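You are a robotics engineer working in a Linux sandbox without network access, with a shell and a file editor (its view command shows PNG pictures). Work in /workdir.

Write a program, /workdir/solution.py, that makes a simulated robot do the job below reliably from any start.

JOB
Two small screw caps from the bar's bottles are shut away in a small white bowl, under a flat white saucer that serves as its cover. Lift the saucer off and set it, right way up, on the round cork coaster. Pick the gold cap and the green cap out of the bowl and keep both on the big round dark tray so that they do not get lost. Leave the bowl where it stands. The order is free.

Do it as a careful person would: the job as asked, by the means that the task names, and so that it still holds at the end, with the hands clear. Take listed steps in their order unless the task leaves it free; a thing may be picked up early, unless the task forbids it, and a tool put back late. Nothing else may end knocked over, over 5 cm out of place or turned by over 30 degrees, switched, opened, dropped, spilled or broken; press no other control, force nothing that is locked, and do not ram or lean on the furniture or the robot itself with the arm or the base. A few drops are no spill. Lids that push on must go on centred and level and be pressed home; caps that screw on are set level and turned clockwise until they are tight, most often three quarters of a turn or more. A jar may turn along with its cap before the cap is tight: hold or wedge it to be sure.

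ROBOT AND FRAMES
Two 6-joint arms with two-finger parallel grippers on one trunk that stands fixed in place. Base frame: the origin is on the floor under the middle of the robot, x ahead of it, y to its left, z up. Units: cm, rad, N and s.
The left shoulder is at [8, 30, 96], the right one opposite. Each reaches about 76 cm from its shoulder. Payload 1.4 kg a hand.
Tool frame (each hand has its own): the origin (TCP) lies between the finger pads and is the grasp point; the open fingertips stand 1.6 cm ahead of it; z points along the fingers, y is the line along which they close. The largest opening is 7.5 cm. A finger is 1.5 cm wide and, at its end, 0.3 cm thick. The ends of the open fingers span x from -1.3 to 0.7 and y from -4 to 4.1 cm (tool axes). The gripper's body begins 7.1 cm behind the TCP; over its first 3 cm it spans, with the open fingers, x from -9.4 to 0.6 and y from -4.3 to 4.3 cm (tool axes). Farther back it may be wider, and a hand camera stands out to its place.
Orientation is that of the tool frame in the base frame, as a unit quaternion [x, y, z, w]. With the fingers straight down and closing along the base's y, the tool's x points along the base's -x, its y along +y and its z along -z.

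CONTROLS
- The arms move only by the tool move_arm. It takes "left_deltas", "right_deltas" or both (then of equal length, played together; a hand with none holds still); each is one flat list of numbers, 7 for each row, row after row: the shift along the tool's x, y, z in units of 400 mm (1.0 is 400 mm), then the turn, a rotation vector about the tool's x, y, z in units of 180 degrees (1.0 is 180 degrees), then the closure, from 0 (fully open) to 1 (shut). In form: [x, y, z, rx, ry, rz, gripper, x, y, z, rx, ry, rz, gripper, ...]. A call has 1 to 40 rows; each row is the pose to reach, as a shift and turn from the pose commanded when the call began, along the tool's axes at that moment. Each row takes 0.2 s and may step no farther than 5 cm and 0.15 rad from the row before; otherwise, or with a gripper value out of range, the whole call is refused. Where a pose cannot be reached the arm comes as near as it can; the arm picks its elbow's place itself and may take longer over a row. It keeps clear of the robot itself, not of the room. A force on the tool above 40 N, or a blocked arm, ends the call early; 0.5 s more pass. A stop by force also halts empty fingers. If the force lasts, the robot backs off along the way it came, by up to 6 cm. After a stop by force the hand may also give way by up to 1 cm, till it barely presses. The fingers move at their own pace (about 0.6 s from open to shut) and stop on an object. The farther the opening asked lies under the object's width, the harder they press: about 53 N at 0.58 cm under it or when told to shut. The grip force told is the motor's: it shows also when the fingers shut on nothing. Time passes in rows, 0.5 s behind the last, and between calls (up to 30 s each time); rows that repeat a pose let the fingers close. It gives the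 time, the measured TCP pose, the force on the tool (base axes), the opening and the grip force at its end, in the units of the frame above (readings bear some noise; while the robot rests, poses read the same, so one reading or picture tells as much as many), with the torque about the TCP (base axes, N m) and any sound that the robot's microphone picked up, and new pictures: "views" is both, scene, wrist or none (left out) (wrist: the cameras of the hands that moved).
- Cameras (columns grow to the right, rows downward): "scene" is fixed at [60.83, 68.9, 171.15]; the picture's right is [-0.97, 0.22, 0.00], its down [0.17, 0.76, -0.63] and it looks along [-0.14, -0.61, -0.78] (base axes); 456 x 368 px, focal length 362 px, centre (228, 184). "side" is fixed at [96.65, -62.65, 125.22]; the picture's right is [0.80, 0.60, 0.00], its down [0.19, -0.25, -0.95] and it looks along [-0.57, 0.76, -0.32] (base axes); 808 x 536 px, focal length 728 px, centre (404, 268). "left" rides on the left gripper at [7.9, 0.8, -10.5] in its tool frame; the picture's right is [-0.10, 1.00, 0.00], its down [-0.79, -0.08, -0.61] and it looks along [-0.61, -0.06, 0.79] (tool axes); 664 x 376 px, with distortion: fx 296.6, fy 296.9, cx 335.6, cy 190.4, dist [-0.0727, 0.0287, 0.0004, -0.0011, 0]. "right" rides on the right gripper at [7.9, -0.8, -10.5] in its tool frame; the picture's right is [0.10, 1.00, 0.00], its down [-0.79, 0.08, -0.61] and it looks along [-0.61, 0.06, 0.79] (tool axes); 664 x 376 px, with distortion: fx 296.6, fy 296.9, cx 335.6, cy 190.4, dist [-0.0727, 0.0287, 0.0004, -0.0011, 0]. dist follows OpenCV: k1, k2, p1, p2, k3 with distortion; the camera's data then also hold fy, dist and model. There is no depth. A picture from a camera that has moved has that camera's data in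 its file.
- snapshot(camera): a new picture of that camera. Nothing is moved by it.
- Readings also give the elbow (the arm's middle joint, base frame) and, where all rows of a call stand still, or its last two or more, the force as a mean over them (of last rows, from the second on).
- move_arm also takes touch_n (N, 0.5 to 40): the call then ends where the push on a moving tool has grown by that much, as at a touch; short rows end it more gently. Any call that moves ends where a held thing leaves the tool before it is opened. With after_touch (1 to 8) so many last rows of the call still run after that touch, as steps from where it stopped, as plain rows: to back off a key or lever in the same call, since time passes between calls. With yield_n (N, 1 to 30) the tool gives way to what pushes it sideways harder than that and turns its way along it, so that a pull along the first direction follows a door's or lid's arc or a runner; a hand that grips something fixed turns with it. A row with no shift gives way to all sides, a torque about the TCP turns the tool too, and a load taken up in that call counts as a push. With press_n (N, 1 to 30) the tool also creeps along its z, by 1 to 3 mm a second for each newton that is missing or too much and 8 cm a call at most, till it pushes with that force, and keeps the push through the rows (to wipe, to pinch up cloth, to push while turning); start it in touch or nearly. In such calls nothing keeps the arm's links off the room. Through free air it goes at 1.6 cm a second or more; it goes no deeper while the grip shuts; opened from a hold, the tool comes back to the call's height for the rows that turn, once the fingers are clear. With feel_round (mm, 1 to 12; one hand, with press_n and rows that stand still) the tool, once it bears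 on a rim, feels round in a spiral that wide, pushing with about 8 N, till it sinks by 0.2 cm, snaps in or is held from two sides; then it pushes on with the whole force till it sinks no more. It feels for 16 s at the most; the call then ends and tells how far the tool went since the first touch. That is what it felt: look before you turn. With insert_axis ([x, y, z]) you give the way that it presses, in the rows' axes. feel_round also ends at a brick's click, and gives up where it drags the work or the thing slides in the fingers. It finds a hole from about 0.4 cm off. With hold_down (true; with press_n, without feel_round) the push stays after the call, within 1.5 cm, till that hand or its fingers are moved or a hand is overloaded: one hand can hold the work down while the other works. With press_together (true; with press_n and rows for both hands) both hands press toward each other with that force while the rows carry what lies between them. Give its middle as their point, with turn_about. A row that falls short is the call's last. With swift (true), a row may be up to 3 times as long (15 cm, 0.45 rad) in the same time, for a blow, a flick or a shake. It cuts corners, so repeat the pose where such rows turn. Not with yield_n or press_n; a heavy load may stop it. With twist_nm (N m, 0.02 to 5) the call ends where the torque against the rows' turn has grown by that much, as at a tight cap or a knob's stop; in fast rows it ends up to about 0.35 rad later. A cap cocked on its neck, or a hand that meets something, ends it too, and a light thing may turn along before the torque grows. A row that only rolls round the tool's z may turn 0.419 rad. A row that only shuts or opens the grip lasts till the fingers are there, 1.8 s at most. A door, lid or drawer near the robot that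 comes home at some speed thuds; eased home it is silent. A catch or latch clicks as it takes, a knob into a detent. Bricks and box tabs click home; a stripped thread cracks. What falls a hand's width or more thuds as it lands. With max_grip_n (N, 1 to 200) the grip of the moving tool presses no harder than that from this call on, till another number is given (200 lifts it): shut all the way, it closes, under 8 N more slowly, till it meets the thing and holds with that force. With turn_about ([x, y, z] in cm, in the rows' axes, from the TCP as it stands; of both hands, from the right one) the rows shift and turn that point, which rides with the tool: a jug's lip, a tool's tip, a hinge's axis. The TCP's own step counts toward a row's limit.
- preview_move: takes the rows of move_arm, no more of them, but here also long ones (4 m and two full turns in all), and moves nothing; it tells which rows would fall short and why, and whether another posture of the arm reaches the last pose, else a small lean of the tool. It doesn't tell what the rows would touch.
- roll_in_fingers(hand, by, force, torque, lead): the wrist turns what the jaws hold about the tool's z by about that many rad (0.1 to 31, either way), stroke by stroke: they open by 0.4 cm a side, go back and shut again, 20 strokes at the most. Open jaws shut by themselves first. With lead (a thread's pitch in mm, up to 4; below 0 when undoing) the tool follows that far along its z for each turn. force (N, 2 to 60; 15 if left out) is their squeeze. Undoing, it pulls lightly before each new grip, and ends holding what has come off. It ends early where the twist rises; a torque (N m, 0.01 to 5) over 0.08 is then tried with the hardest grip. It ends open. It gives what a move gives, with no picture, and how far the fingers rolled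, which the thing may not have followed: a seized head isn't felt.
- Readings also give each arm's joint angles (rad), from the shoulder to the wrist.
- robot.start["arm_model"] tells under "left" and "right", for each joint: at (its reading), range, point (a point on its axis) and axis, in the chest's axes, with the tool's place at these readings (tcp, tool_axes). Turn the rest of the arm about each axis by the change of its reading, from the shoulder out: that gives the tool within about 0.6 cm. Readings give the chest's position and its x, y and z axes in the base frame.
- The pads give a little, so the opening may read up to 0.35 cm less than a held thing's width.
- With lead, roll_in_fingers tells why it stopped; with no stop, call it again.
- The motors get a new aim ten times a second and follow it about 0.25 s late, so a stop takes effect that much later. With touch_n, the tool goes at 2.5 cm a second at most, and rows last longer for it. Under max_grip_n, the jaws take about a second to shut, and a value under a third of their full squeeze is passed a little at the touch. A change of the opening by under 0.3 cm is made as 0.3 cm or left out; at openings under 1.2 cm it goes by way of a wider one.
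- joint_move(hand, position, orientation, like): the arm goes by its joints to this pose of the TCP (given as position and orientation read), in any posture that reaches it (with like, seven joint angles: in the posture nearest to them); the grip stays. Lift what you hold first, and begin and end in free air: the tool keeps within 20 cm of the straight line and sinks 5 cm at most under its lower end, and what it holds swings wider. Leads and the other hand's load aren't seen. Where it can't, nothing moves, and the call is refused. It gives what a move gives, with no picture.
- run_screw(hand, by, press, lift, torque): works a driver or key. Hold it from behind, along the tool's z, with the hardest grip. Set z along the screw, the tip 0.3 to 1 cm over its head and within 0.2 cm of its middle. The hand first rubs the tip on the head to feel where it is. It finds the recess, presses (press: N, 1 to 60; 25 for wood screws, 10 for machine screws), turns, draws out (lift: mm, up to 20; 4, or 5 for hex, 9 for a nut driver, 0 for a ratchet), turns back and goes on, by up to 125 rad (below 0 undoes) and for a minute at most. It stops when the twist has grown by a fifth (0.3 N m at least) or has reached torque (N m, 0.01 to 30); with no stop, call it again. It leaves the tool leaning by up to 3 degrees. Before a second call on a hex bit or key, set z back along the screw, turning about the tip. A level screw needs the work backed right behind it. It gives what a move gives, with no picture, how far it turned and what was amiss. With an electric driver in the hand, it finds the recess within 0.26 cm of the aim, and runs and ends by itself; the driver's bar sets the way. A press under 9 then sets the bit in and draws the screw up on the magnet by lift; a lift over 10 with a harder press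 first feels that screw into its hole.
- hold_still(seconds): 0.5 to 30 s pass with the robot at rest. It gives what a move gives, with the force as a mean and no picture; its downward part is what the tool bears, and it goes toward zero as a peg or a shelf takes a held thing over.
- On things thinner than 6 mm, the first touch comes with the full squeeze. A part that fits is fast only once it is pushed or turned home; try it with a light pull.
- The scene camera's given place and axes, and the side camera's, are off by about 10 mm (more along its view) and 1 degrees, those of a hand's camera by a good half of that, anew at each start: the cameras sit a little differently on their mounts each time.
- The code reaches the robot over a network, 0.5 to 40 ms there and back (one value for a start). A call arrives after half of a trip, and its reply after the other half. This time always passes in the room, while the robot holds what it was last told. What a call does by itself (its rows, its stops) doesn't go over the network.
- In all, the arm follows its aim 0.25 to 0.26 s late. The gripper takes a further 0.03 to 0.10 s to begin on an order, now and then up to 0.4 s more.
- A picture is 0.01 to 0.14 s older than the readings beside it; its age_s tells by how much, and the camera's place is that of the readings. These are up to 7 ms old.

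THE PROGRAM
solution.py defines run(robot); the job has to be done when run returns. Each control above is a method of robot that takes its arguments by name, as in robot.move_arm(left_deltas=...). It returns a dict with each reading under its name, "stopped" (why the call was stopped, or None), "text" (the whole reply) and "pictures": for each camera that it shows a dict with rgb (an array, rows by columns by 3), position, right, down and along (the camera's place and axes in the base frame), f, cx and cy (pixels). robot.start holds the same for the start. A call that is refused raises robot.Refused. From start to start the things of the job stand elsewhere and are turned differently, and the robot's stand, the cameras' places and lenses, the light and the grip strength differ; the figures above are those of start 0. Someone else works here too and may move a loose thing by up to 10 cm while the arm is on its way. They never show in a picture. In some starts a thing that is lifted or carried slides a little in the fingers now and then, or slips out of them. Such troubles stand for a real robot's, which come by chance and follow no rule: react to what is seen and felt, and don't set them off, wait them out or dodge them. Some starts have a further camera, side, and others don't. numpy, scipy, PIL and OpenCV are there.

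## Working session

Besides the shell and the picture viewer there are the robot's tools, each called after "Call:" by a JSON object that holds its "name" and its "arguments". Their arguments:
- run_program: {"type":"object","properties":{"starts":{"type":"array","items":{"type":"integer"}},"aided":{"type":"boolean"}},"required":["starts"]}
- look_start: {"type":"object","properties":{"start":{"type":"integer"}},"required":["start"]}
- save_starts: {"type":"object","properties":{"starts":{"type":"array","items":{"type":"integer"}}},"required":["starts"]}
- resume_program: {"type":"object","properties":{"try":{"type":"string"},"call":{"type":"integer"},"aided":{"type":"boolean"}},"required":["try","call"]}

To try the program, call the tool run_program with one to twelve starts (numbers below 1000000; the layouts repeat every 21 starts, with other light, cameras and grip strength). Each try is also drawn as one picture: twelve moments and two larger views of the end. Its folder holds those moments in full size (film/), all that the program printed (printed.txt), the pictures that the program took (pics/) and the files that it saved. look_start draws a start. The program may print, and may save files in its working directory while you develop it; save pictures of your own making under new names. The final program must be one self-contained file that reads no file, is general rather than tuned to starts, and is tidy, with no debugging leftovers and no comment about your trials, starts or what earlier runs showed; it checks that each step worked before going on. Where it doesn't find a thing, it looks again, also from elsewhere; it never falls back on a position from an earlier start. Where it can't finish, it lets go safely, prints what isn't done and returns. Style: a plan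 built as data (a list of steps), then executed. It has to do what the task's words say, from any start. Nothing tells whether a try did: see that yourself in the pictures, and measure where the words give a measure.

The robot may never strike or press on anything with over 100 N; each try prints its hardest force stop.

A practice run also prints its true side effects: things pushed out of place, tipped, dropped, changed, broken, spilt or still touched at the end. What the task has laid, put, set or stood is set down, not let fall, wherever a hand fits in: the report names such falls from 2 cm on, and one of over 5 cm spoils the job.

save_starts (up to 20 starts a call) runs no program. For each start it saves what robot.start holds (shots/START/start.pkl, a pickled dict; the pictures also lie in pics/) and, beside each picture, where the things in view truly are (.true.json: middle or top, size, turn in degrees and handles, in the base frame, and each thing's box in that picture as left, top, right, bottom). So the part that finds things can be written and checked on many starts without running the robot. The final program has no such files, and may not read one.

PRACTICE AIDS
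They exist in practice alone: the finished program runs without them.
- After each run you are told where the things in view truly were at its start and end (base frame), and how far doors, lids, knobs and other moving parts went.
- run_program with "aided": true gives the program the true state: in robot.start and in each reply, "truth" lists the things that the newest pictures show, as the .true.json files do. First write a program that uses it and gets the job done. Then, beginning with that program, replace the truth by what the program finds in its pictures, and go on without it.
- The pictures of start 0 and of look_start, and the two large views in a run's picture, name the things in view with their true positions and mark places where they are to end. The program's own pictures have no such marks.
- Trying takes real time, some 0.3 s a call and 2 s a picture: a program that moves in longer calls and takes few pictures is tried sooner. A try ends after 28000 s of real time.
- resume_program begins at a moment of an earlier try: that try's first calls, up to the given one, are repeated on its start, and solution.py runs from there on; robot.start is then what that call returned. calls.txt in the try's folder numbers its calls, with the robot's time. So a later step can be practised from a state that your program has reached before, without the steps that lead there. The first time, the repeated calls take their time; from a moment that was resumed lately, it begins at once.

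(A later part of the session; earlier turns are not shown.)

Call:
{"name": "run_program", "arguments": {"starts": [6,21,29,22,23,25,28,30,31,32,33,34], "aided": true}}

```text
start 6: the program ran to its end; ended at 189 s after 101 calls; force stops 0; side effects: none; picture: runs/010_start6/film.png
truly, at the start (base frame, cm): lemon slice dish middle [63.0, -6.0, 93.8], turned 90.0 degrees; spare coaster middle [67.3, -30.7, 90.3], turned 76.0 degrees; round tray middle [55.5, 23.7, 91.2], turned -85.0 degrees; berry bowl middle [63.0, -6.0, 91.4], turned 90.0 degrees; bar spoon middle [76.6, -39.5, 91.4], turned 91.0 degrees; spirit measure middle [79.5, -22.5, 95.4], turned 90.0 degrees; top bar drawer unit drawer middle [69.5, -59.5, 77.7], slid to 0.0 (shut 0.0, open 47.5); right glass cupboard door middle [49.7, 44.6, 51.0], turned to 0.0 degrees (shut 0.0, open 108.0)
truly, at the end (base frame, cm): lemon slice dish middle [67.7, -30.7, 91.5], turned 65.0 degrees; spare coaster middle [67.7, -30.8, 90.3], turned 77.0 degrees; lid middle [50.8, 15.8, 91.4], turned 137.0 degrees; round tray middle [55.5, 23.7, 91.2], turned -85.0 degrees; lid middle [54.3, 24.5, 91.4], turned 136.0 degrees; lemon half middle [59.0, -71.5, 94.0], turned -170.0 degrees; lemon half middle [53.0, -80.0, 94.0], turned 140.0 degrees; wooden board middle [56.5, -80.0, 91.1], turned 93.0 degrees
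truly, parts that move: top bar drawer unit drawer slides from 0 (shut) to 475 (open) mm: 0 at the start, 0 to 0 on the way, 0 at the end; right glass cupboard door turns from 0 (shut) to 108 (open) degrees: 0 at the start, 0 to 0 on the way, 0 at the end; second bar drawer unit drawer slides from 0 (shut) to 475 (open) mm: 0 at the start, 0 to 0 on the way, 0 at the end; kitchen scale tare button slides from 0 (shut) to 2 (open) mm: -0 at the start, -0 to -0 on the way, -0 at the end
FAULT ['slipcap', 'tray']
shift tray [-1.13 -6.94  0.  ]
slip at 0.5
While trying to put one cap on the tray: emulated slip
t 188.7 calls 101 ['!!MOVED spare coaster [67.3, -30.7, 90.3] [67.7, -30.8, 90.3] t 54.8']

start 21: the program ran to its end; ended at 182 s after 102 calls; force stops 0; side effects: none; picture: runs/010_start21/film.png
truly, at the start (base frame, cm): lemon slice dish middle [63.0, 4.0, 93.8], turned 90.0 degrees; spare coaster middle [53.5, -24.4, 90.3], turned 94.0 degrees; round tray middle [54.7, 33.2, 91.2], turned -180.0 degrees; bar spoon middle [76.6, -29.5, 91.4], turned 91.0 degrees; top bar drawer unit drawer middle [69.5, -49.5, 77.7], slid to 0.0 (shut 0.0, open 47.5); lemon half middle [59.0, -61.5, 94.0], turned -170.0 degrees; berry bowl middle [63.0, 4.0, 91.4], turned 90.0 degrees; lemon half middle [53.0, -70.0, 94.0], turned 140.0 degrees; spirit measure middle [79.5, -12.5, 95.4], turned 90.0 degrees; second bar drawer unit drawer middle [69.5, -49.5, 63.4], slid to 0.0 (shut 0.0, open 47.5); wooden board middle [56.5, -70.0, 91.1], turned 93.0 degrees; shot glass middle [75.5, -56.5, 93.0], turned 90.0 degrees
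truly, at the end (base frame, cm): lemon slice dish middle [54.4, -24.7, 91.5], turned 75.0 degrees; spare coaster middle [54.3, -24.3, 90.3], turned 96.0 degrees; lid middle [55.9, 33.7, 91.4], turned 101.0 degrees; round tray middle [54.7, 33.2, 91.2], turned -180.0 degrees; lid middle [52.5, 28.1, 91.4], turned 71.0 degrees; lemon half middle [59.0, -61.5, 94.0], turned -170.0 degrees; lemon half middle [53.0, -70.0, 94.0], turned 140.0 degrees; wooden board middle [56.5, -70.0, 91.1], turned 93.0 degrees; lemon half middle [60.0, -78.5, 94.0], turned 90.0 degrees
truly, parts that move: top bar drawer unit drawer slides from 0 (shut) to 475 (open) mm: 0 at the start, 0 to 0 on the way, 0 at the end; second bar drawer unit drawer slides from 0 (shut) to 475 (open) mm: 0 at the start, 0 to 0 on the way, 0 at the end
FAULT ['noside', 'coaster_after']
shift coaster [3.95 5.98 0.  ]
t 182.2 calls 102 ['!!MOVED spare coaster [53.5, -24.4, 90.3] [54.0, -24.3, 90.3] t 54.4']

start 29: the program ran to its end; ended at 165 s after 97 calls; force stops 0; side effects: none; picture: runs/010_start29/film.png
truly, at the start (base frame, cm): lemon slice dish middle [58.0, -11.0, 93.8], turned 90.0 degrees; spare coaster middle [50.5, -29.5, 90.3], turned 39.0 degrees; round tray middle [50.2, 20.5, 91.2], turned -91.0 degrees; berry bowl middle [58.0, -11.0, 91.4], turned 90.0 degrees; right glass cupboard door middle [44.7, 39.6, 51.0], turned to 0.0 degrees (shut 0.0, open 108.0); bar spoon middle [71.6, -44.5, 91.4], turned 91.0 degrees; spirit measure middle [74.5, -27.5, 95.4], turned 90.0 degrees
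truly, at the end (base frame, cm): lemon slice dish middle [51.4, -30.2, 91.5], turned 110.0 degrees; spare coaster middle [51.6, -29.8, 90.3], turned 41.0 degrees; lid middle [45.1, 13.6, 91.4], turned 126.0 degrees; round tray middle [50.2, 20.5, 91.2], turned -91.0 degrees; lid middle [51.0, 9.8, 91.4], turned 126.0 degrees; lemon half middle [54.0, -76.5, 94.0], turned -170.0 degrees; lemon half middle [48.0, -85.0, 94.0], turned 140.0 degrees; bar spoon middle [71.6, -44.5, 91.4], turned 91.0 degrees
truly, parts that move: right glass cupboard door turns from 0 (shut) to 108 (open) degrees: 0 at the start, 0 to 0 on the way, 0 at the end; top bar drawer unit drawer slides from 0 (shut) to 475 (open) mm: 0 at the start, 0 to 0 on the way, 0 at the end; kitchen scale tare button slides from 0 (shut) to 2 (open) mm: -0 at the start, -0 to -0 on the way, -0 at the end
FAULT ['noside', 'coaster']
shift coaster [4.35 2.27 0.  ]
t 165.1 calls 97 ['!!MOVED spare coaster [50.5, -29.5, 90.3] [50.9, -29.7, 90.3] t 47.3', '!!MOVED spare coaster [50.9, -29.7, 90.3] [51.6, -29.8, 90.3] t 73.3']

start 22: the program ran to its end; ended at 148 s after 78 calls; force stops 0; side effects: none; picture: runs/010_start22/film.png
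truly, at the start (base frame, cm): lemon slice dish middle [53.0, -1.0, 93.8], turned 90.0 degrees; spare coaster middle [48.1, -21.6, 90.3], turned -72.0 degrees; round tray middle [45.4, 33.2, 91.2], turned -5.0 degrees; bar spoon middle [66.6, -34.5, 91.4], turned 91.0 degrees; berry bowl middle [53.0, -1.0, 91.4], turned 90.0 degrees; lemon half middle [49.0, -66.5, 94.0], turned -170.0 degrees; spirit measure middle [69.5, -17.5, 95.4], turned 90.0 degrees; steel shaker middle [74.5, -27.5, 99.8], turned 90.0 degrees
truly, at the end (base frame, cm): lemon slice dish middle [48.3, -21.6, 91.5], turned 73.0 degrees; spare coaster middle [48.6, -21.7, 90.3], turned -72.0 degrees; lid middle [44.7, 32.4, 91.4], turned 95.0 degrees; round tray middle [45.4, 33.2, 91.2], turned -5.0 degrees; lid middle [50.8, 33.5, 91.4], turned 94.0 degrees; lemon half middle [49.0, -66.5, 94.0], turned -170.0 degrees; lemon half middle [43.0, -75.0, 94.0], turned 140.0 degrees; wooden board middle [46.5, -75.0, 91.1], turned 93.0 degrees; shot glass middle [65.5, -61.5, 93.0], turned 90.0 degrees; top bar drawer unit drawer middle [59.5, -54.5, 77.7], slid to 0.0 (shut 0.0, open 47.5); bar spoon middle [66.6, -34.5, 91.4], turned 91.0 degrees; lemon half middle [50.0, -83.5, 94.0], turned 90.0 degrees; juice beaker middle [64.0, -71.0, 94.3], turned 90.0 degrees
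truly, parts that move: top bar drawer unit drawer slides from 0 (shut) to 475 (open) mm: 0 at the start, 0 to 0 on the way, 0 at the end
FAULT ['relay']
t 147.6 calls 78 ['!!MOVED spare coaster [48.1, -21.6, 90.3] [48.6, -21.7, 90.3] t 47.9']

start 23: the program ran to its end; ended at 164 s after 92 calls; force stops 0; side effects: none; picture: runs/010_start23/film.png
truly, at the start (base frame, cm): lemon slice dish middle [53.0, 4.0, 93.8], turned 90.0 degrees; spare coaster middle [53.1, -18.3, 90.3], turned -143.0 degrees; round tray middle [45.5, 36.4, 91.2], turned 95.0 degrees; berry bowl middle [53.0, 4.0, 91.4], turned 90.0 degrees; bar spoon middle [66.6, -29.5, 91.4], turned 91.0 degrees; top bar drawer unit drawer middle [59.5, -49.5, 77.7], slid to 0.0 (shut 0.0, open 47.5); spirit measure middle [69.5, -12.5, 95.4], turned 90.0 degrees
truly, at the end (base frame, cm): lemon slice dish middle [54.0, -18.6, 91.5], turned 94.0 degrees; spare coaster middle [54.1, -18.3, 90.3], turned -143.0 degrees; lid middle [45.4, 35.9, 91.4], turned 123.0 degrees; round tray middle [45.5, 36.4, 91.2], turned 95.0 degrees; lid middle [40.2, 32.1, 91.4], turned 97.0 degrees; lemon half middle [49.0, -61.5, 94.0], turned -170.0 degrees; lemon half middle [43.0, -70.0, 94.0], turned 140.0 degrees; wooden board middle [46.5, -70.0, 91.1], turned 93.0 degrees; shot glass middle [65.5, -56.5, 93.0], turned 90.0 degrees; juice beaker middle [64.0, -66.0, 94.3], turned 90.0 degrees; top bar drawer unit drawer middle [59.5, -49.5, 77.7], slid to 0.0 (shut 0.0, open 47.5); bar spoon middle [66.6, -29.5, 91.4], turned 91.0 degrees
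truly, parts that move: top bar drawer unit drawer slides from 0 (shut) to 475 (open) mm: 0 at the start, 0 to 0 on the way, 0 at the end; second bar drawer unit drawer slides from 0 (shut) to 475 (open) mm: 0 at the start, 0 to 0 on the way, 0 at the end
FAULT ['noside', 'coaster_after']
shift coaster [3.45 5.26 0.  ]
t 163.6 calls 92 ['!!MOVED spare coaster [53.1, -18.3, 90.3] [53.7, -18.3, 90.3] t 42.6', '!!MOVED spare coaster [53.6, -18.3, 90.3] [54.1, -18.4, 90.3] t 68.0']

start 25: the program ran to its end; ended at 163 s after 92 calls; force stops 0; side effects: none; picture: runs/010_start25/film.png
truly, at the start (base frame, cm): lemon slice dish middle [58.0, -6.0, 93.8], turned 90.0 degrees; spare coaster middle [60.6, -23.9, 90.3], turned 139.0 degrees; round tray middle [50.4, 21.4, 91.2], turned 91.0 degrees; berry bowl middle [58.0, -6.0, 91.4], turned 90.0 degrees; right glass cupboard door middle [44.7, 44.6, 51.0], turned to 0.0 degrees (shut 0.0, open 108.0); bar spoon middle [71.6, -39.5, 91.4], turned 91.0 degrees; spirit measure middle [74.5, -22.5, 95.4], turned 90.0 degrees
truly, at the end (base frame, cm): lemon slice dish middle [61.0, -24.6, 91.5], turned 74.0 degrees; spare coaster middle [60.9, -24.1, 90.3], turned 140.0 degrees; lid middle [44.6, 11.4, 91.4], turned 136.0 degrees; round tray middle [50.4, 21.4, 91.2], turned 91.0 degrees; lid middle [40.9, 18.0, 91.4], turned 144.0 degrees; lemon half middle [54.0, -71.5, 94.0], turned -170.0 degrees; wooden board middle [51.5, -80.0, 91.1], turned 93.0 degrees; bar spoon middle [71.6, -39.5, 91.4], turned 91.0 degrees
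truly, parts that move: right glass cupboard door turns from 0 (shut) to 108 (open) degrees: 0 at the start, 0 to 0 on the way, 0 at the end; top bar drawer unit drawer slides from 0 (shut) to 475 (open) mm: 0 at the start, 0 to 0 on the way, 0 at the end; second bar drawer unit drawer slides from 0 (shut) to 475 (open) mm: 0 at the start, 0 to 0 on the way, 0 at the end
FAULT ['noside', 'coaster_after']
shift coaster [ 1.23 -5.02  0.  ]
t 163.3 calls 92 ['!!MOVED spare coaster [60.9, -24.0, 90.3] [60.5, -24.1, 90.3] t 64.8', '!!MOVED spare coaster [60.5, -24.1, 90.3] [60.9, -24.1, 90.3] t 70.7']

start 28: the program ran to its end; ended at 164 s after 82 calls; force stops 0; side effects: none; picture: runs/010_start28/film.png
truly, at the start (base frame, cm): lemon slice dish middle [63.0, -6.0, 93.8], turned 90.0 degrees; spare coaster middle [49.4, -28.8, 90.3], turned 59.0 degrees; round tray middle [55.1, 25.9, 91.2], turned -178.0 degrees; berry bowl middle [63.0, -6.0, 91.4], turned 90.0 degrees; bar spoon middle [76.6, -39.5, 91.4], turned 91.0 degrees; spirit measure middle [79.5, -22.5, 95.4], turned 90.0 degrees; top bar drawer unit drawer middle [69.5, -59.5, 77.7], slid to 0.0 (shut 0.0, open 47.5); right glass cupboard door middle [49.7, 44.6, 51.0], turned to 0.0 degrees (shut 0.0, open 108.0)
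truly, at the end (base frame, cm): lemon slice dish middle [50.0, -28.7, 91.5], turned 68.0 degrees; spare coaster middle [50.0, -29.0, 90.3], turned 59.0 degrees; lid middle [55.6, 25.5, 91.4], turned 121.0 degrees; round tray middle [55.1, 25.9, 91.2], turned -178.0 degrees; lid middle [50.8, 16.9, 91.4], turned 129.0 degrees; lemon half middle [59.0, -71.5, 94.0], turned -170.0 degrees; wooden board middle [56.5, -80.0, 91.1], turned 93.0 degrees
truly, parts that move: top bar drawer unit drawer slides from 0 (shut) to 475 (open) mm: 0 at the start, 0 to 0 on the way, 0 at the end; right glass cupboard door turns from 0 (shut) to 108 (open) degrees: 0 at the start, 0 to 0 on the way, 0 at the end
FAULT ['noside', 'coaster']
shift coaster [3.99 2.84 0.  ]
t 163.6 calls 82 ['!!MOVED spare coaster [49.4, -28.8, 90.3] [50.0, -29.0, 90.3] t 49.8']

start 30: the program ran to its end; ended at 140 s after 74 calls; force stops 0; side effects: none; picture: runs/010_start30/film.png
truly, at the start (base frame, cm): lemon slice dish middle [53.0, -11.0, 93.8], turned 90.0 degrees; spare coaster middle [46.4, -32.1, 90.3], turned 86.0 degrees; round tray middle [45.3, 15.2, 91.2], turned -91.0 degrees; berry bowl middle [53.0, -11.0, 91.4], turned 90.0 degrees; right glass cupboard door middle [39.7, 39.6, 51.0], turned to 0.0 degrees (shut 0.0, open 108.0); spirit measure middle [69.5, -27.5, 95.4], turned 90.0 degrees; bar spoon middle [66.6, -44.5, 91.4], turned 91.0 degrees; cut rocks glass middle [70.0, -5.0, 95.8], turned 80.0 degrees
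truly, at the end (base frame, cm): lemon slice dish middle [46.7, -35.5, 91.5], turned 57.0 degrees; spare coaster middle [47.0, -32.3, 90.3], turned 87.0 degrees; lid middle [41.1, 10.9, 91.4], turned 136.0 degrees; round tray middle [45.3, 15.2, 91.2], turned -91.0 degrees; lid middle [44.8, 4.9, 91.4], turned 131.0 degrees; bar spoon middle [66.6, -44.5, 91.4], turned 91.0 degrees; lemon half middle [43.0, -85.0, 94.0], turned 140.0 degrees; berry bowl middle [53.0, -11.1, 91.4], turned 89.0 degrees; spirit measure middle [69.5, -27.5, 95.4], turned 90.0 degrees; top bar drawer unit drawer middle [59.5, -64.5, 77.7], slid to 0.0 (shut 0.0, open 47.5); wooden board middle [46.5, -85.0, 91.1], turned 93.0 degrees; steel shaker middle [74.5, -37.5, 99.8], turned 90.0 degrees; kitchen scale middle [48.0, 85.0, 90.9], turned -90.0 degrees; shot glass middle [65.5, -71.5, 93.0], turned 90.0 degrees
truly, parts that move: right glass cupboard door turns from 0 (shut) to 108 (open) degrees: 0 at the start, 0 to 0 on the way, 0 at the end; top bar drawer unit drawer slides from 0 (shut) to 475 (open) mm: 0 at the start, 0 to 0 on the way, 0 at the end; kitchen scale tare button slides from 0 (shut) to 2 (open) mm: -0 at the start, -0 to -0 on the way, -0 at the end
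FAULT ['coaster_after']
shift coaster [-0.48 -3.49  0.  ]
t 140.1 calls 74 ['!!MOVED spare coaster [46.4, -32.1, 90.3] [47.0, -32.3, 90.3] t 55.0']

start 31: the program ran to its end; ended at 156 s after 75 calls; force stops 0; side effects: none; picture: runs/010_start31/film.png
truly, at the start (base frame, cm): lemon slice dish middle [53.0, -6.0, 93.8], turned 90.0 degrees; spare coaster middle [53.5, -31.0, 90.3], turned -26.0 degrees; round tray middle [46.0, 20.0, 91.2], turned 90.0 degrees; berry bowl middle [53.0, -6.0, 91.4], turned 90.0 degrees; bar spoon middle [66.6, -39.5, 91.4], turned 91.0 degrees; spirit measure middle [69.5, -22.5, 95.4], turned 90.0 degrees
truly, at the end (base frame, cm): lemon slice dish middle [50.3, -31.8, 91.5], turned 63.0 degrees; spare coaster middle [53.9, -31.1, 90.3], turned -25.0 degrees; lid middle [44.2, 19.8, 91.4], turned 79.0 degrees; round tray middle [45.9, 20.1, 91.2], turned 90.0 degrees; lid middle [41.0, 14.5, 91.4], turned 139.0 degrees; lemon half middle [49.0, -71.5, 94.0], turned -170.0 degrees; lemon half middle [43.0, -80.0, 94.0], turned 140.0 degrees; wooden board middle [46.5, -80.0, 91.1], turned 93.0 degrees; bar spoon middle [66.6, -39.5, 91.4], turned 91.0 degrees; shot glass middle [65.5, -66.5, 93.0], turned 90.0 degrees; top bar drawer unit drawer middle [59.5, -59.5, 77.7], slid to 0.0 (shut 0.0, open 47.5)
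truly, parts that move: top bar drawer unit drawer slides from 0 (shut) to 475 (open) mm: 0 at the start, 0 to 0 on the way, 0 at the end
FAULT ['noside', 'coaster_late']
shift coaster [-3.65 -0.73  0.  ]
t 156.1 calls 75 ['!!MOVED spare coaster [53.5, -31.0, 90.3] [53.9, -31.1, 90.3] t 43.1']

start 32: the program ran to its end; ended at 187 s after 108 calls; force stops 0; side effects: none; picture: runs/010_start32/film.png
truly, at the start (base frame, cm): lemon slice dish middle [63.0, -6.0, 93.8], turned 90.0 degrees; spare coaster middle [55.6, -28.2, 90.3], turned 161.0 degrees; round tray middle [56.4, 26.1, 91.2], turned 11.0 degrees; berry bowl middle [63.0, -6.0, 91.4], turned 90.0 degrees; bar spoon middle [76.6, -39.5, 91.4], turned 91.0 degrees; spirit measure middle [79.5, -22.5, 95.4], turned 90.0 degrees; top bar drawer unit drawer middle [69.5, -59.5, 77.7], slid to 0.0 (shut 0.0, open 47.5); right glass cupboard door middle [49.7, 44.6, 51.0], turned to 0.0 degrees (shut 0.0, open 108.0)
truly, at the end (base frame, cm): lemon slice dish middle [56.3, -28.1, 91.5], turned 69.0 degrees; spare coaster middle [56.2, -28.1, 90.3], turned 161.0 degrees; lid middle [57.1, 26.5, 91.4], turned 110.0 degrees; round tray middle [56.4, 26.1, 91.2], turned 11.0 degrees; lid middle [51.0, 17.0, 91.4], turned 130.0 degrees; lemon half middle [59.0, -71.5, 94.0], turned -170.0 degrees; wooden board middle [56.5, -80.0, 91.1], turned 93.0 degrees
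truly, parts that move: top bar drawer unit drawer slides from 0 (shut) to 475 (open) mm: 0 at the start, 0 to 0 on the way, 0 at the end; right glass cupboard door turns from 0 (shut) to 108 (open) degrees: 0 at the start, 0 to 0 on the way, 0 at the end
FAULT ['coaster_after']
shift coaster [2.88 8.9  0.  ]
t 187.1 calls 108 ['!!MOVED spare coaster [55.8, -28.2, 90.3] [56.2, -28.1, 90.3] t 81.5']

start 33: the program ran to its end; ended at 191 s after 99 calls; force stops 0; side effects: none; picture: runs/010_start33/film.png
truly, at the start (base frame, cm): lemon slice dish middle [58.0, -11.0, 93.8], turned 90.0 degrees; spare coaster middle [60.2, -29.1, 90.3], turned 154.0 degrees; round tray middle [51.3, 20.0, 91.2], turned 99.0 degrees; berry bowl middle [58.0, -11.0, 91.4], turned 90.0 degrees; right glass cupboard door middle [44.7, 39.6, 51.0], turned to 0.0 degrees (shut 0.0, open 108.0); bar spoon middle [71.6, -44.5, 91.4], turned 91.0 degrees; spirit measure middle [74.5, -27.5, 95.4], turned 90.0 degrees
truly, at the end (base frame, cm): lemon slice dish middle [60.4, -28.9, 91.5], turned 73.0 degrees; spare coaster middle [60.6, -29.2, 90.3], turned 154.0 degrees; lid middle [50.4, 20.9, 91.4], turned 132.0 degrees; round tray middle [51.3, 19.8, 91.2], turned 99.0 degrees; lid middle [47.2, 10.8, 91.4], turned 135.0 degrees; lemon half middle [54.0, -76.5, 94.0], turned -170.0 degrees; bar spoon middle [71.6, -44.5, 91.4], turned 91.0 degrees; lemon half middle [48.0, -85.0, 94.0], turned 140.0 degrees
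truly, parts that move: right glass cupboard door turns from 0 (shut) to 108 (open) degrees: 0 at the start, 0 to 0 on the way, 0 at the end; top bar drawer unit drawer slides from 0 (shut) to 475 (open) mm: 0 at the start, 0 to 0 on the way, 0 at the end; kitchen scale tare button slides from 0 (shut) to 2 (open) mm: -0 at the start, -0 to -0 on the way, -0 at the end
FAULT ['slipcap', 'tray']
shift tray [-5.7   6.04  0.  ]
slip at 0.38
While trying to put one cap on the tray: emulated slip
t 191.1 calls 99 ['!!MOVED spare coaster [60.2, -29.1, 90.3] [60.6, -29.2, 90.3] t 56.3']

start 34: the program ran to its end; ended at 225 s after 116 calls; force stops 0; side effects: none; picture: runs/010_start34/film.png
truly, at the start (base frame, cm): lemon slice dish middle [58.0, -6.0, 93.8], turned 90.0 degrees; spare coaster middle [61.5, -21.2, 90.3], turned -78.0 degrees; round tray middle [49.8, 23.4, 91.2], turned -178.0 degrees; berry bowl middle [58.0, -6.0, 91.4], turned 90.0 degrees; bar spoon middle [71.6, -39.5, 91.4], turned 91.0 degrees; spirit measure middle [74.5, -22.5, 95.4], turned 90.0 degrees
truly, at the end (base frame, cm): lemon slice dish middle [61.9, -21.4, 91.5], turned 74.0 degrees; spare coaster middle [62.0, -21.2, 90.3], turned -77.0 degrees; lid middle [49.5, 24.8, 91.4], turned 104.0 degrees; round tray middle [49.8, 23.4, 91.2], turned -179.0 degrees; lid middle [45.6, 16.3, 91.4], turned 140.0 degrees; lemon half middle [54.0, -71.5, 94.0], turned -170.0 degrees; wooden board middle [51.5, -80.0, 91.1], turned 93.0 degrees; bar spoon middle [71.6, -39.5, 91.4], turned 91.0 degrees
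truly, parts that move: kitchen scale tare button slides from 0 (shut) to 2 (open) mm: -0 at the start, -0 to -0 on the way, -0 at the end; top bar drawer unit drawer slides from 0 (shut) to 475 (open) mm: 0 at the start, 0 to 0 on the way, 0 at the end
FAULT ['slipsaucer', 'bowl2']
slip at 0.11
While trying to set the saucer on the coaster: emulated slip
shift bowl [-5.64  0.53  0.  ]
While trying to put one cap on the tray: the gold cap is not where it was
t 225.1 calls 116 ['!!MOVED spare coaster [61.5, -21.2, 90.3] [61.9, -21.2, 90.3] t 77.6']
```

```bash
cd /workdir; ls; wc -l src/*; cat mk.sh; cat src/a_head.py src/b_vision.py
```

```text
dev
mk.sh
mont.py
pics
runs
shots
solution.py
src
start0
summ.py
   91 src/a_head.py
  324 src/b_vision.py
  190 src/c_arm.py
  140 src/d_plan.py
  572 src/e_job.py
   59 src/z_dev.py
   64 src/z_fault.py
 1440 total
#!/bin/bash
# mk.sh final | mk.sh | mk.sh "['fault', ...]" [seed]
cd /workdir/src; cat a_head.py b_vision.py c_arm.py d_plan.py e_job.py > ../solution.py
[ "$1" = final ] || cat z_dev.py >> ../solution.py
if [ -n "$1" ] && [ "$1" != final ]; then echo -e "\nFAULTS = $1\nSEED = ${2:-0}" >> ../solution.py; cat z_fault.py >> ../solution.py; fi
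cd ..; python3 -c "import solution" && wc -l solution.py
"""Set the saucer from the bowl on the coaster, then put both caps on the tray.

The fixed cameras tell roughly where things are; the hand that is about to act then
looks for itself.  A level rim of known size and height also shows how far that
hand's readings are off.  Lengths are in cm and angles in rad, in the base frame.
"""
from collections import namedtuple

import cv2
import numpy as np
from scipy.ndimage import map_coordinates
from scipy.optimize import least_squares
from scipy.spatial.transform import Rotation

UP = np.array([0.0, 0.0, 1.0])
COUNTER = 90.0
FULL_OPENING = 7.5

# A round thing: outer radius, inner radius at the rim and at the floor (0 if it
# counts as solid), height, and the height of the face that things stand on.
Shape = namedtuple("Shape", "radius mouth bed height floor")
SHAPES = {
    "saucer": Shape(6.72, 6.4, 5.3, 1.75, 0.3),
    "bowl": Shape(5.5, 5.15, 4.3, 2.9, 0.5),
    "coaster": Shape(5.0, 0.0, 0.0, 0.6, 0.6),
    "tray": Shape(17.5, 16.7, 15.8, 2.4, 0.35),
    "gold": Shape(1.55, 0.0, 0.0, 2.0, 2.0),
    "green": Shape(1.55, 0.0, 0.0, 2.0, 2.0),
}
CAPS = ("gold", "green")
SAUCER, BOWL, CAP = SHAPES["saucer"], SHAPES["bowl"], SHAPES["gold"]


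# ---------------------------------------------------------------- geometry

def unit(v):
    v = np.asarray(v, float)
    return v / np.maximum(np.linalg.norm(v, axis=-1, keepdims=True), 1e-9)


def turn(vector):
    return Rotation.from_rotvec(vector).as_matrix()


def turn_vector(matrix):
    return Rotation.from_matrix(matrix).as_rotvec()


def turn_between(a, b):
    axis = np.cross(a, b)
    return turn(unit(axis) * np.arctan2(np.linalg.norm(axis), np.dot(a, b)))


def heading(yaw):
    return np.stack([np.cos(yaw), np.sin(yaw), np.zeros_like(yaw)], -1)


def bearing(v):
    return np.arctan2(v[..., 1], v[..., 0])


def apart(a, b):
    """Distance as seen from above."""
    return np.linalg.norm((np.asarray(a) - b)[..., :2], axis=-1)


def frame(yaw, tilt, roll=0.0):
    """Tool axes with the fingers tilted from straight down toward the heading yaw."""
    yaw, tilt, roll = np.broadcast_arrays(yaw, tilt, roll)
    return Rotation.from_euler("ZYZ", np.stack([yaw, np.pi - tilt, roll], -1)).as_matrix()


def circle(centre, normal, radius, count=48):
    spokes = heading(np.linspace(0, 2 * np.pi, count, endpoint=False))
    return np.asarray(centre)[..., None, :] + radius * spokes @ turn_between(UP, normal).T


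def grid(*axes):
    return np.stack(np.meshgrid(*axes, indexing="ij"), -1).reshape(-1, len(axes))


def span(half, step):
    count = int(half / step + 1e-6)
    return step * np.arange(-count, count + 1)


def in_batches(score, candidates):
    """Score many candidates with little memory."""
    return np.concatenate([score(part) for part in np.array_split(candidates, len(candidates) // 1000 + 1)])


# ---------------------------------------------------------------- vision

# The middle of a round thing's rim, or of a cap, with its axis and how well it matched.
Sighting = namedtuple("Sighting", "centre axis quality")

# The round edges that a thing shows, as (radius, depth under its rim).
EDGES = {"saucer": [(6.72, 0.0)], "bowl": [(5.5, 0.0), (4.45, 2.9)],
         "coaster": [(5.0, 0.0)], "tray": [(17.1, 0.25), (15.8, 2.05)]}


def camera_pose(picture):
    u, _, vt = np.linalg.svd(np.column_stack([picture[k] for k in ("right", "down", "along")]))
    return np.array(picture["position"], float), u @ vt


class View:
    """A picture, its camera's pose and the pixels that are not blocked."""

    def __init__(self, picture, pose=None, pivot=None):
        self.rgb = np.asarray(picture["rgb"], np.float32)
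        self.origin, self.axes = pose or camera_pose(picture)
        self.pivot = self.origin if pivot is None else pivot  # the point that an error in the axes turns about
        self.focal = np.array([picture["f"], picture.get("fy", picture["f"])], float)
        self.middle = np.array([picture["cx"], picture["cy"]], float) - 0.5
        self.lens = np.array(picture.get("dist", np.zeros(5)), float)
        self.grey = 16 * np.sqrt(self.rgb.mean(2) + 4)
        self.smooth = cv2.blur(self.rgb, (3, 3))
        self.brightest = np.percentile(self.rgb, 99.9)
        self.free = np.zeros(self.grey.shape, np.uint8)
        self.free[2:-2, 2:-2] = 1
        self.white = np.zeros_like(self.free)  # where the inside of the bowl is

    def project(self, points):
        q = (np.asarray(points) - self.origin) @ self.axes
        depth = np.maximum(q[..., 2], 0.5)
        x, y = q[..., 0] / depth, q[..., 1] / depth
        k1, k2, p1, p2, k3 = self.lens
        r = np.minimum(x * x + y * y, 4.0)
        gain = 1 + r * (k1 + r * (k2 + r * k3))
        bent = [x * gain + 2 * p1 * x * y + p2 * (r + 2 * x * x),
                y * gain + 2 * p2 * x * y + p1 * (r + 2 * y * y)]
        return np.stack(bent, -1) * self.focal + self.middle

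    def ray(self, pixel):
        flat = ((np.asarray(pixel, float) - self.middle) / self.focal).reshape(1, 1, 2)
        return unit(self.axes @ np.append(cv2.undistortPoints(flat, np.eye(3), self.lens), 1))

    def scale(self, point):
        """Pixels to a cm at this point."""
        return self.focal[0] / max(np.dot(point - self.origin, self.axes[:, 2]), 8.0)

    def at(self, image, pixels):
        x, y = np.moveaxis(np.rint(pixels).astype(int), -1, 0)
        return image[y.clip(0, image.shape[0] - 1), x.clip(0, image.shape[1] - 1)]

    def slopes(self, blur):
        """Brightness gradient, scaled so that a step reads as its height."""
        smooth = cv2.GaussianBlur(self.grey, (0, 0), blur) * float(2.5 * blur / 8)
        return np.dstack([cv2.Sobel(smooth, cv2.CV_32F, 1, 0), cv2.Sobel(smooth, cv2.CV_32F, 0, 1)])

    def hull(self, points):
        return cv2.convexHull(np.rint(self.project(points).clip(-4000, 4000)).astype(np.int32))

    def block(self, points):
        hull = self.hull(points)
        cv2.fillConvexPoly(self.free, hull, 0)
        cv2.polylines(self.free, [hull], True, 0, 7)

    def block_wall(self, name, rim):
        """Leave out the near wall of an open vessel, which hides part of its inside."""
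        shape = SHAPES[name]
        wall, mouth = np.zeros_like(self.free), np.zeros_like(self.free)
        foot = circle(rim - shape.height * UP, UP, shape.bed)
        cv2.fillConvexPoly(wall, self.hull(np.vstack([circle(rim, UP, shape.radius), foot])), 1)
        cv2.fillConvexPoly(mouth, self.hull(circle(rim, UP, shape.mouth - 0.1)), 1)
        self.free[wall > mouth] = 0
        if name == "bowl":
            self.white = mouth * self.free

    def edges(self, pixels, normals, reach, signed):
        """The strongest step along each normal: its pixel, and whether there is one."""
        offsets = span(reach, 0.25)
        probes = pixels[:, None] + offsets[:, None] * normals[:, None]
        smooth = cv2.GaussianBlur(self.grey, (0, 0), 0.7)
        profile = map_coordinates(smooth, [probes[..., 1], probes[..., 0]], order=1, mode="nearest")
        slope = 4 * np.gradient(profile, axis=1)
        slope = (slope if signed else np.abs(slope)) * (1 - 0.5 * (offsets / reach) ** 2)
        best = slope.argmax(1)
        found = pixels + offsets[best, None] * normals
        inner = (best > 0) & (best < len(offsets) - 1)
        return found, (slope.max(1) > 1.5) & inner & (self.at(self.free, found) > 0)


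def outline(view, name, centres, normal, count):
    """Pixels of a thing's rim, floor and foot, the normals that point inward, and what is in sight."""
    shape, parts = SHAPES[name], []
    for radius, depth in EDGES[name]:
        points = circle(centres - depth * normal, normal, radius, count)
        pixels = view.project(points)
        tangent = unit(np.roll(pixels, -1, -2) - np.roll(pixels, 1, -2))
        seen = view.at(view.free, pixels) > 0
        if depth > 1:
            sight = view.origin - points
            crossing = points + sight * depth / np.maximum(sight @ normal, 0.1)[..., None]
            off = np.linalg.norm(crossing - centres[..., None, :], axis=-1)
            seen &= off > shape.radius + 0.3 if depth == shape.height else off < shape.mouth - 0.3
        parts.append((pixels, tangent[..., ::-1] * [1, -1], seen[..., None]))
    pixels, normals, seen = (np.concatenate(part, -2) for part in zip(*parts))
    return pixels, normals, seen[..., 0]


def edge_support(slopes, normals, signed):
    """Near 1 where the picture has an edge across the normal, 0 where it has none."""
    across = np.sum(slopes * normals, -1)
    along = np.abs(slopes[..., 0] * normals[..., 1] - slopes[..., 1] * normals[..., 0])
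    clean = (across if signed else np.abs(across)) - 2 * along
    return np.maximum(clean, 0) / (np.abs(across) + 2 * along + (10 if signed else 5))


def colour_fits(view, name, centres, normal):
    """From 0 to 1: whether what lies inside these rims has the thing's colour."""
    shape = SHAPES[name]
    pixels = view.project(circle(centres, normal, 0.65 * shape.radius, 12))
    weight = view.at(view.free, pixels)[..., None] + 1e-6
    red, green, blue = np.moveaxis((view.at(view.smooth, pixels) * weight).sum(-2) / weight.sum(-2), -1, 0)
    light = (red + green + blue) / (3 * view.brightest)
    warm = (red - blue) / (red + 10)
    grade = {"saucer": np.minimum((light - 0.5) / 0.2, (0.25 - warm) / 0.1),
             "bowl": np.minimum((light - 0.3) / 0.15, (0.45 - warm) / 0.1),
             "coaster": np.maximum(np.minimum((light - 0.3) / 0.1, (warm - 0.1) / 0.1), (light - 0.75) / 0.1),
             "tray": (0.85 - light) / 0.2}
    return np.clip(grade[name], 0, 1)


def rim_quality(view, name, centres, normal, slopes):
    pixels, normals, seen = outline(view, name, centres, normal, 48)
    support = edge_support(view.at(slopes, pixels), normals, name != "tray")
    return (support * seen).sum(-1) / np.maximum(seen.sum(-1), 0.4 * seen.shape[-1])


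def fit_rim(view, name, centre, prior, height, rise, lean):
    """Draw the outline onto the edges near it.  It is expected within about lean of the
    normal prior and within about rise of the height.  Also tells how far it strays from that."""
    upright = turn_between(UP, prior)
    below = np.dot(prior, np.r_[centre[:2], height] - view.pivot)

    def pose(x):
        return x[:3], upright @ unit([x[3], x[4], 1])

    def stray(x):
        return np.r_[x[3:] / lean, (np.dot(pose(x)[1], x[:3] - view.pivot) - below) / rise]

    x = np.r_[centre, 0, 0]
    first = max(3.0, 0.6 * view.scale(centre))
    for reach in (first, max(2.5, first / 2), max(2.0, first / 4), 2.0):
        pixels, normals, seen = outline(view, name, *pose(x), 120)
        found, good = view.edges(pixels, normals, reach, name != "tray")

        def misfit(x):
            miss = np.sum((outline(view, name, *pose(x), 120)[0] - found) * normals, 1)[good & seen] * 4 / reach
            return np.r_[np.sign(miss) * np.sqrt(np.log1p(miss ** 2)), 2 * stray(x), (x[:2] - centre[:2]) / 2]

        x = least_squares(misfit, x, x_scale=[1, 1, 1, 0.1, 0.1], max_nfev=15).x
    return (*pose(x), np.sum(stray(x) ** 2))


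def find_rim(view, name, guess, spread, rise, lean, normals=(UP,), avoid=()):
    """The best rim within spread of the guess, and outside the (point, radius) pairs to avoid."""
    scale = view.scale(guess)
    step = float(np.clip(2.5 / scale, 0.45, 0.7))
    slack = 1.5 * rise + min(lean * apart(guess, view.pivot), 1.5)
    layer = max(0.6, 1.2 * view.focal[0] / (scale ** 2 * SHAPES[name].radius))
    centres = guess + grid(span(spread, step), span(spread, step), span(slack, layer))

    def allowed(points):
        return np.all([apart(points, point) > radius for point, radius in avoid]
                      + [apart(points, guess) < spread + 0.7], 0)

    centres = centres[allowed(centres)]
    coarse, fine = view.slopes(max(1.2, 0.3 * scale)), view.slopes(1.2)
    seeds = []
    for normal in normals:
        colour = in_batches(lambda part: colour_fits(view, name, part, normal), centres)
        likely, colour = centres[colour > 0.3], colour[colour > 0.3]
        score = colour * in_batches(lambda part: rim_quality(view, name, part, normal, coarse), likely)
        score *= 1 - 0.15 * ((likely[:, 2] - guess[2]) / slack) ** 2
        for _ in range(min(4, len(likely))):
            i = score.argmax()
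            seeds.append((score[i], likely[i], normal))
            score[np.linalg.norm(likely - likely[i], axis=1) < 1.1] = 0
    best = Sighting(guess, UP, 0.0)
    for _, centre, prior in sorted(seeds, key=lambda seed: -seed[0])[:4]:
        centre, normal, stray = fit_rim(view, name, centre, prior, guess[2], rise, lean)
        quality = colour_fits(view, name, centre, normal) * rim_quality(view, name, centre, normal, fine)
        quality *= np.exp(-stray / 40)
        if quality > best.quality and allowed(centre):
            best = Sighting(centre, normal, float(quality))
    return best


def tints(view):
    """For each cap and pixel, from 0 to 1, how much the pixel has the cap's colour."""
    red, green, blue = np.moveaxis(cv2.GaussianBlur(view.rgb, (0, 0), 0.7), -1, 0)
    yellow = (red + green) / 2
    gold = np.minimum(((yellow - blue) / (yellow + 25) - 0.3) / 0.2, (green / (red + 5) - 0.45) / 0.15).clip(0, 1)
    leaf = np.minimum(((green - red) / (green + 20) - 0.04) / 0.1, (1.35 * green - blue) / (0.2 * green + 4))
    if view.white.any():
        dark = np.minimum((0.45 - red / np.median(red[view.white > 0])) / 0.12, (green / (red + 5) - 0.78) / 0.08)
        leaf = np.maximum(leaf, view.white * dark)
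        gold = gold * (1 - view.white * dark.clip(0, 1))
    return {"gold": gold, "green": leaf.clip(0, 1)}


def cap_quality(view, centres, axis, colour, seen, slopes):
    """The cap must cover the colour that is around and have edges along its outline.  Its end may glare."""
    toward = unit(view.origin - centres)
    facing = toward @ axis
    end = np.sign(facing)[:, None] * axis
    side = unit(np.cross(end, toward))
    basis = np.stack([np.cross(side, end), side, end], 1)
    scale = view.scale(centres.mean(0))

    def pixels(radii, angles, heights):
        radius, angle, height = grid(radii, np.radians(angles), heights).T
        return view.project(centres[:, None] + (radius[:, None] * heading(angle) + height[:, None] * UP) @ basis)

    r, h = CAP.radius, CAP.height / 2
    wall = pixels([r], np.degrees(np.arcsin(span(0.89, 0.222))), span(0.8 * h, 0.4 * h))
    face = pixels(r * np.sqrt([1 / 6, 1 / 2, 5 / 6]), np.arange(0, 360, 30), [h])
    wall_area, face_area = 4 * r * h * np.sqrt(1 - facing ** 2), np.pi * r * r * np.abs(facing)
    covered = wall_area * view.at(colour, wall).mean(1) + face_area * view.at(colour, face).mean(1)
    bare = wall_area * view.at((1 - colour) * seen, wall).mean(1)
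    box = (int(6 * scale) | 1,) * 2
    around = view.at(cv2.boxFilter(colour, -1, box, normalize=False), view.project(centres)) / scale ** 2
    painted = np.minimum(covered - bare, around) / np.maximum(around, 1.5)

    front = np.arange(-75, 76, 25)
    curves = [(np.arange(0, 360, 20), [h], 2, 0), (front, [-h], 2, 0), ([-90, 90], span(0.7 * h, 0.35 * h), 0, 0.1)]
    points = np.hstack([pixels([r], angles, heights) for angles, heights, _, _ in curves])
    ahead = np.hstack([pixels([r], np.add(angles, da), np.add(heights, dh)) for angles, heights, da, dh in curves])
    found, weight = view.at(slopes, points), view.at(seen, points)
    support = edge_support(found, unit(ahead - points)[..., ::-1] * [1, -1], False)
    support *= 0.5 + 0.5 * np.tanh(np.linalg.norm(found, axis=-1) / 40)
    outlined = (support * weight).sum(1) / np.maximum(weight.sum(1), 0.6 * weight.shape[1])
    return np.minimum(painted + 0.1, 0.5 * painted + 0.6 * outlined)


def find_cap(view, name, guess, spread, level, slack):
    """The best cap of this colour near the guess, standing or lying on the surface level(points)."""
    colours = tints(view)
    colour = colours.pop(name)
    other, = colours.values()
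    seen = np.maximum(view.free * (other < 0.5), colour > 0.5).astype(np.uint8)
    seen[[0, -1]] = seen[:, [0, -1]] = 0
    scale = view.scale(guess)
    near = cv2.dilate(cv2.blur(colour, (3, 3)), np.ones((int(1.5 * scale) + 1,) * 2, np.uint8)) > 0.6
    spots = guess + grid(span(spread, 0.35), span(spread, 0.35), [0.0])
    spots = spots[apart(spots, guess) <= spread]
    spots[:, 2] = level(spots)
    spots = spots[view.at(near, view.project(spots + UP))]
    coarse, fine = view.slopes(max(1.0, 0.15 * scale)), view.slopes(1.0)
    best = Sighting(guess, UP, 0.0)
    for axis in [UP, *heading(np.radians(np.arange(0, 180, 22.5)))] if len(spots) else []:
        standing = axis[2] > 0.5
        centres = spots + UP * (CAP.height / 2 if standing else CAP.radius)
        centre = centres[cap_quality(view, centres, axis, colour, seen, coarse).argmax()]
        sight = view.origin - centre
        slides = span(slack, 0.15)[:, None] * sight / sight[2]
        shifts = (grid(span(0.5, 0.1), span(0.5, 0.1), [0.0])[:, None] + slides).reshape(-1, 3)
        quality = cap_quality(view, centre + shifts, axis, colour, seen, fine) - 0.1 * shifts[:, 2] ** 2
        top = np.argsort(quality)[-5:]
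        score = float(quality.max()) * (1.0 if standing else 0.88)
        if score > best.quality:
            best = Sighting(centre + shifts[top].mean(0), axis, score)
    return best


# Corners of the finger on the tool's +y side, with y counted from its pad, and the
# edges between them that the hand's camera sees: (from, to, number of samples).
FINGER = np.array([[0.49, 0.28, 1.6], [0.75, 0.62, -1.42], [0.95, 2.02, -5.3],
                   [0.49, 0.0, 1.6], [-0.85, 0.0, 1.57], [-4.52, 0.0, -3.9]])
FINGER_EDGES = ((0, 1, 8), (1, 2, 14), (3, 4, 4), (4, 5, 14), (0, 3, 1))


def both_fingers(points, opening):
    shifted = points + [0, opening / 2, 0]
    return np.vstack([shifted, shifted * [1, -1, 1]])


def fit_mount(pictures, mount):
    """The camera's true pose on the hand, from the fingers in (picture, opening) pairs."""
    points = np.vstack([FINGER[a] + np.outer((np.arange(n) + 0.7) / (n + 0.4), FINGER[b] - FINGER[a])
                        for a, b, n in FINGER_EDGES])
    onward = points + 0.01 * np.vstack([[FINGER[b] - FINGER[a]] * n for a, b, n in FINGER_EDGES])
    views = [(View(picture, mount), opening) for picture, opening in pictures]

    def outline(view, opening, x):
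        view.origin, view.axes = mount[0] + x[:3], turn(x[3:]) @ mount[1]
        pixels = view.project(both_fingers(points, opening))
        return pixels, unit(view.project(both_fingers(onward, opening)) - pixels)[:, ::-1] * [1, -1]

    shifts = grid(span(2.2, 0.11), span(1.5, 0.1), span(2.2, 0.11))
    score = np.zeros(len(shifts))
    for view, opening in views:
        normals = outline(view, opening, np.zeros(6))[1]
        slopes, fingers = view.slopes(1.5), both_fingers(points, opening)
        score += in_batches(lambda part: edge_support(
            view.at(slopes, view.project(fingers - part[:, None])), normals, False).mean(1), shifts)
    x = np.r_[shifts[np.argmax(score)], 0, 0, 0]
    for reach in (5, 3, 2):
        marks = []
        for view, opening in views:
            pixels, normals = outline(view, opening, x)
            marks.append((view, opening, normals, *view.edges(pixels, normals, reach, False)))

        def misfit(x):
            miss = [np.sum((outline(view, opening, x)[0] - found) * normals, 1)[good]
                    for view, opening, normals, found, good in marks]
            return np.concatenate(miss + [x[:3], 50 * x[3:]])

        x = least_squares(misfit, x, loss="soft_l1", f_scale=0.5).x
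    return mount[0] + x[:3], turn(x[3:]) @ mount[1]
```

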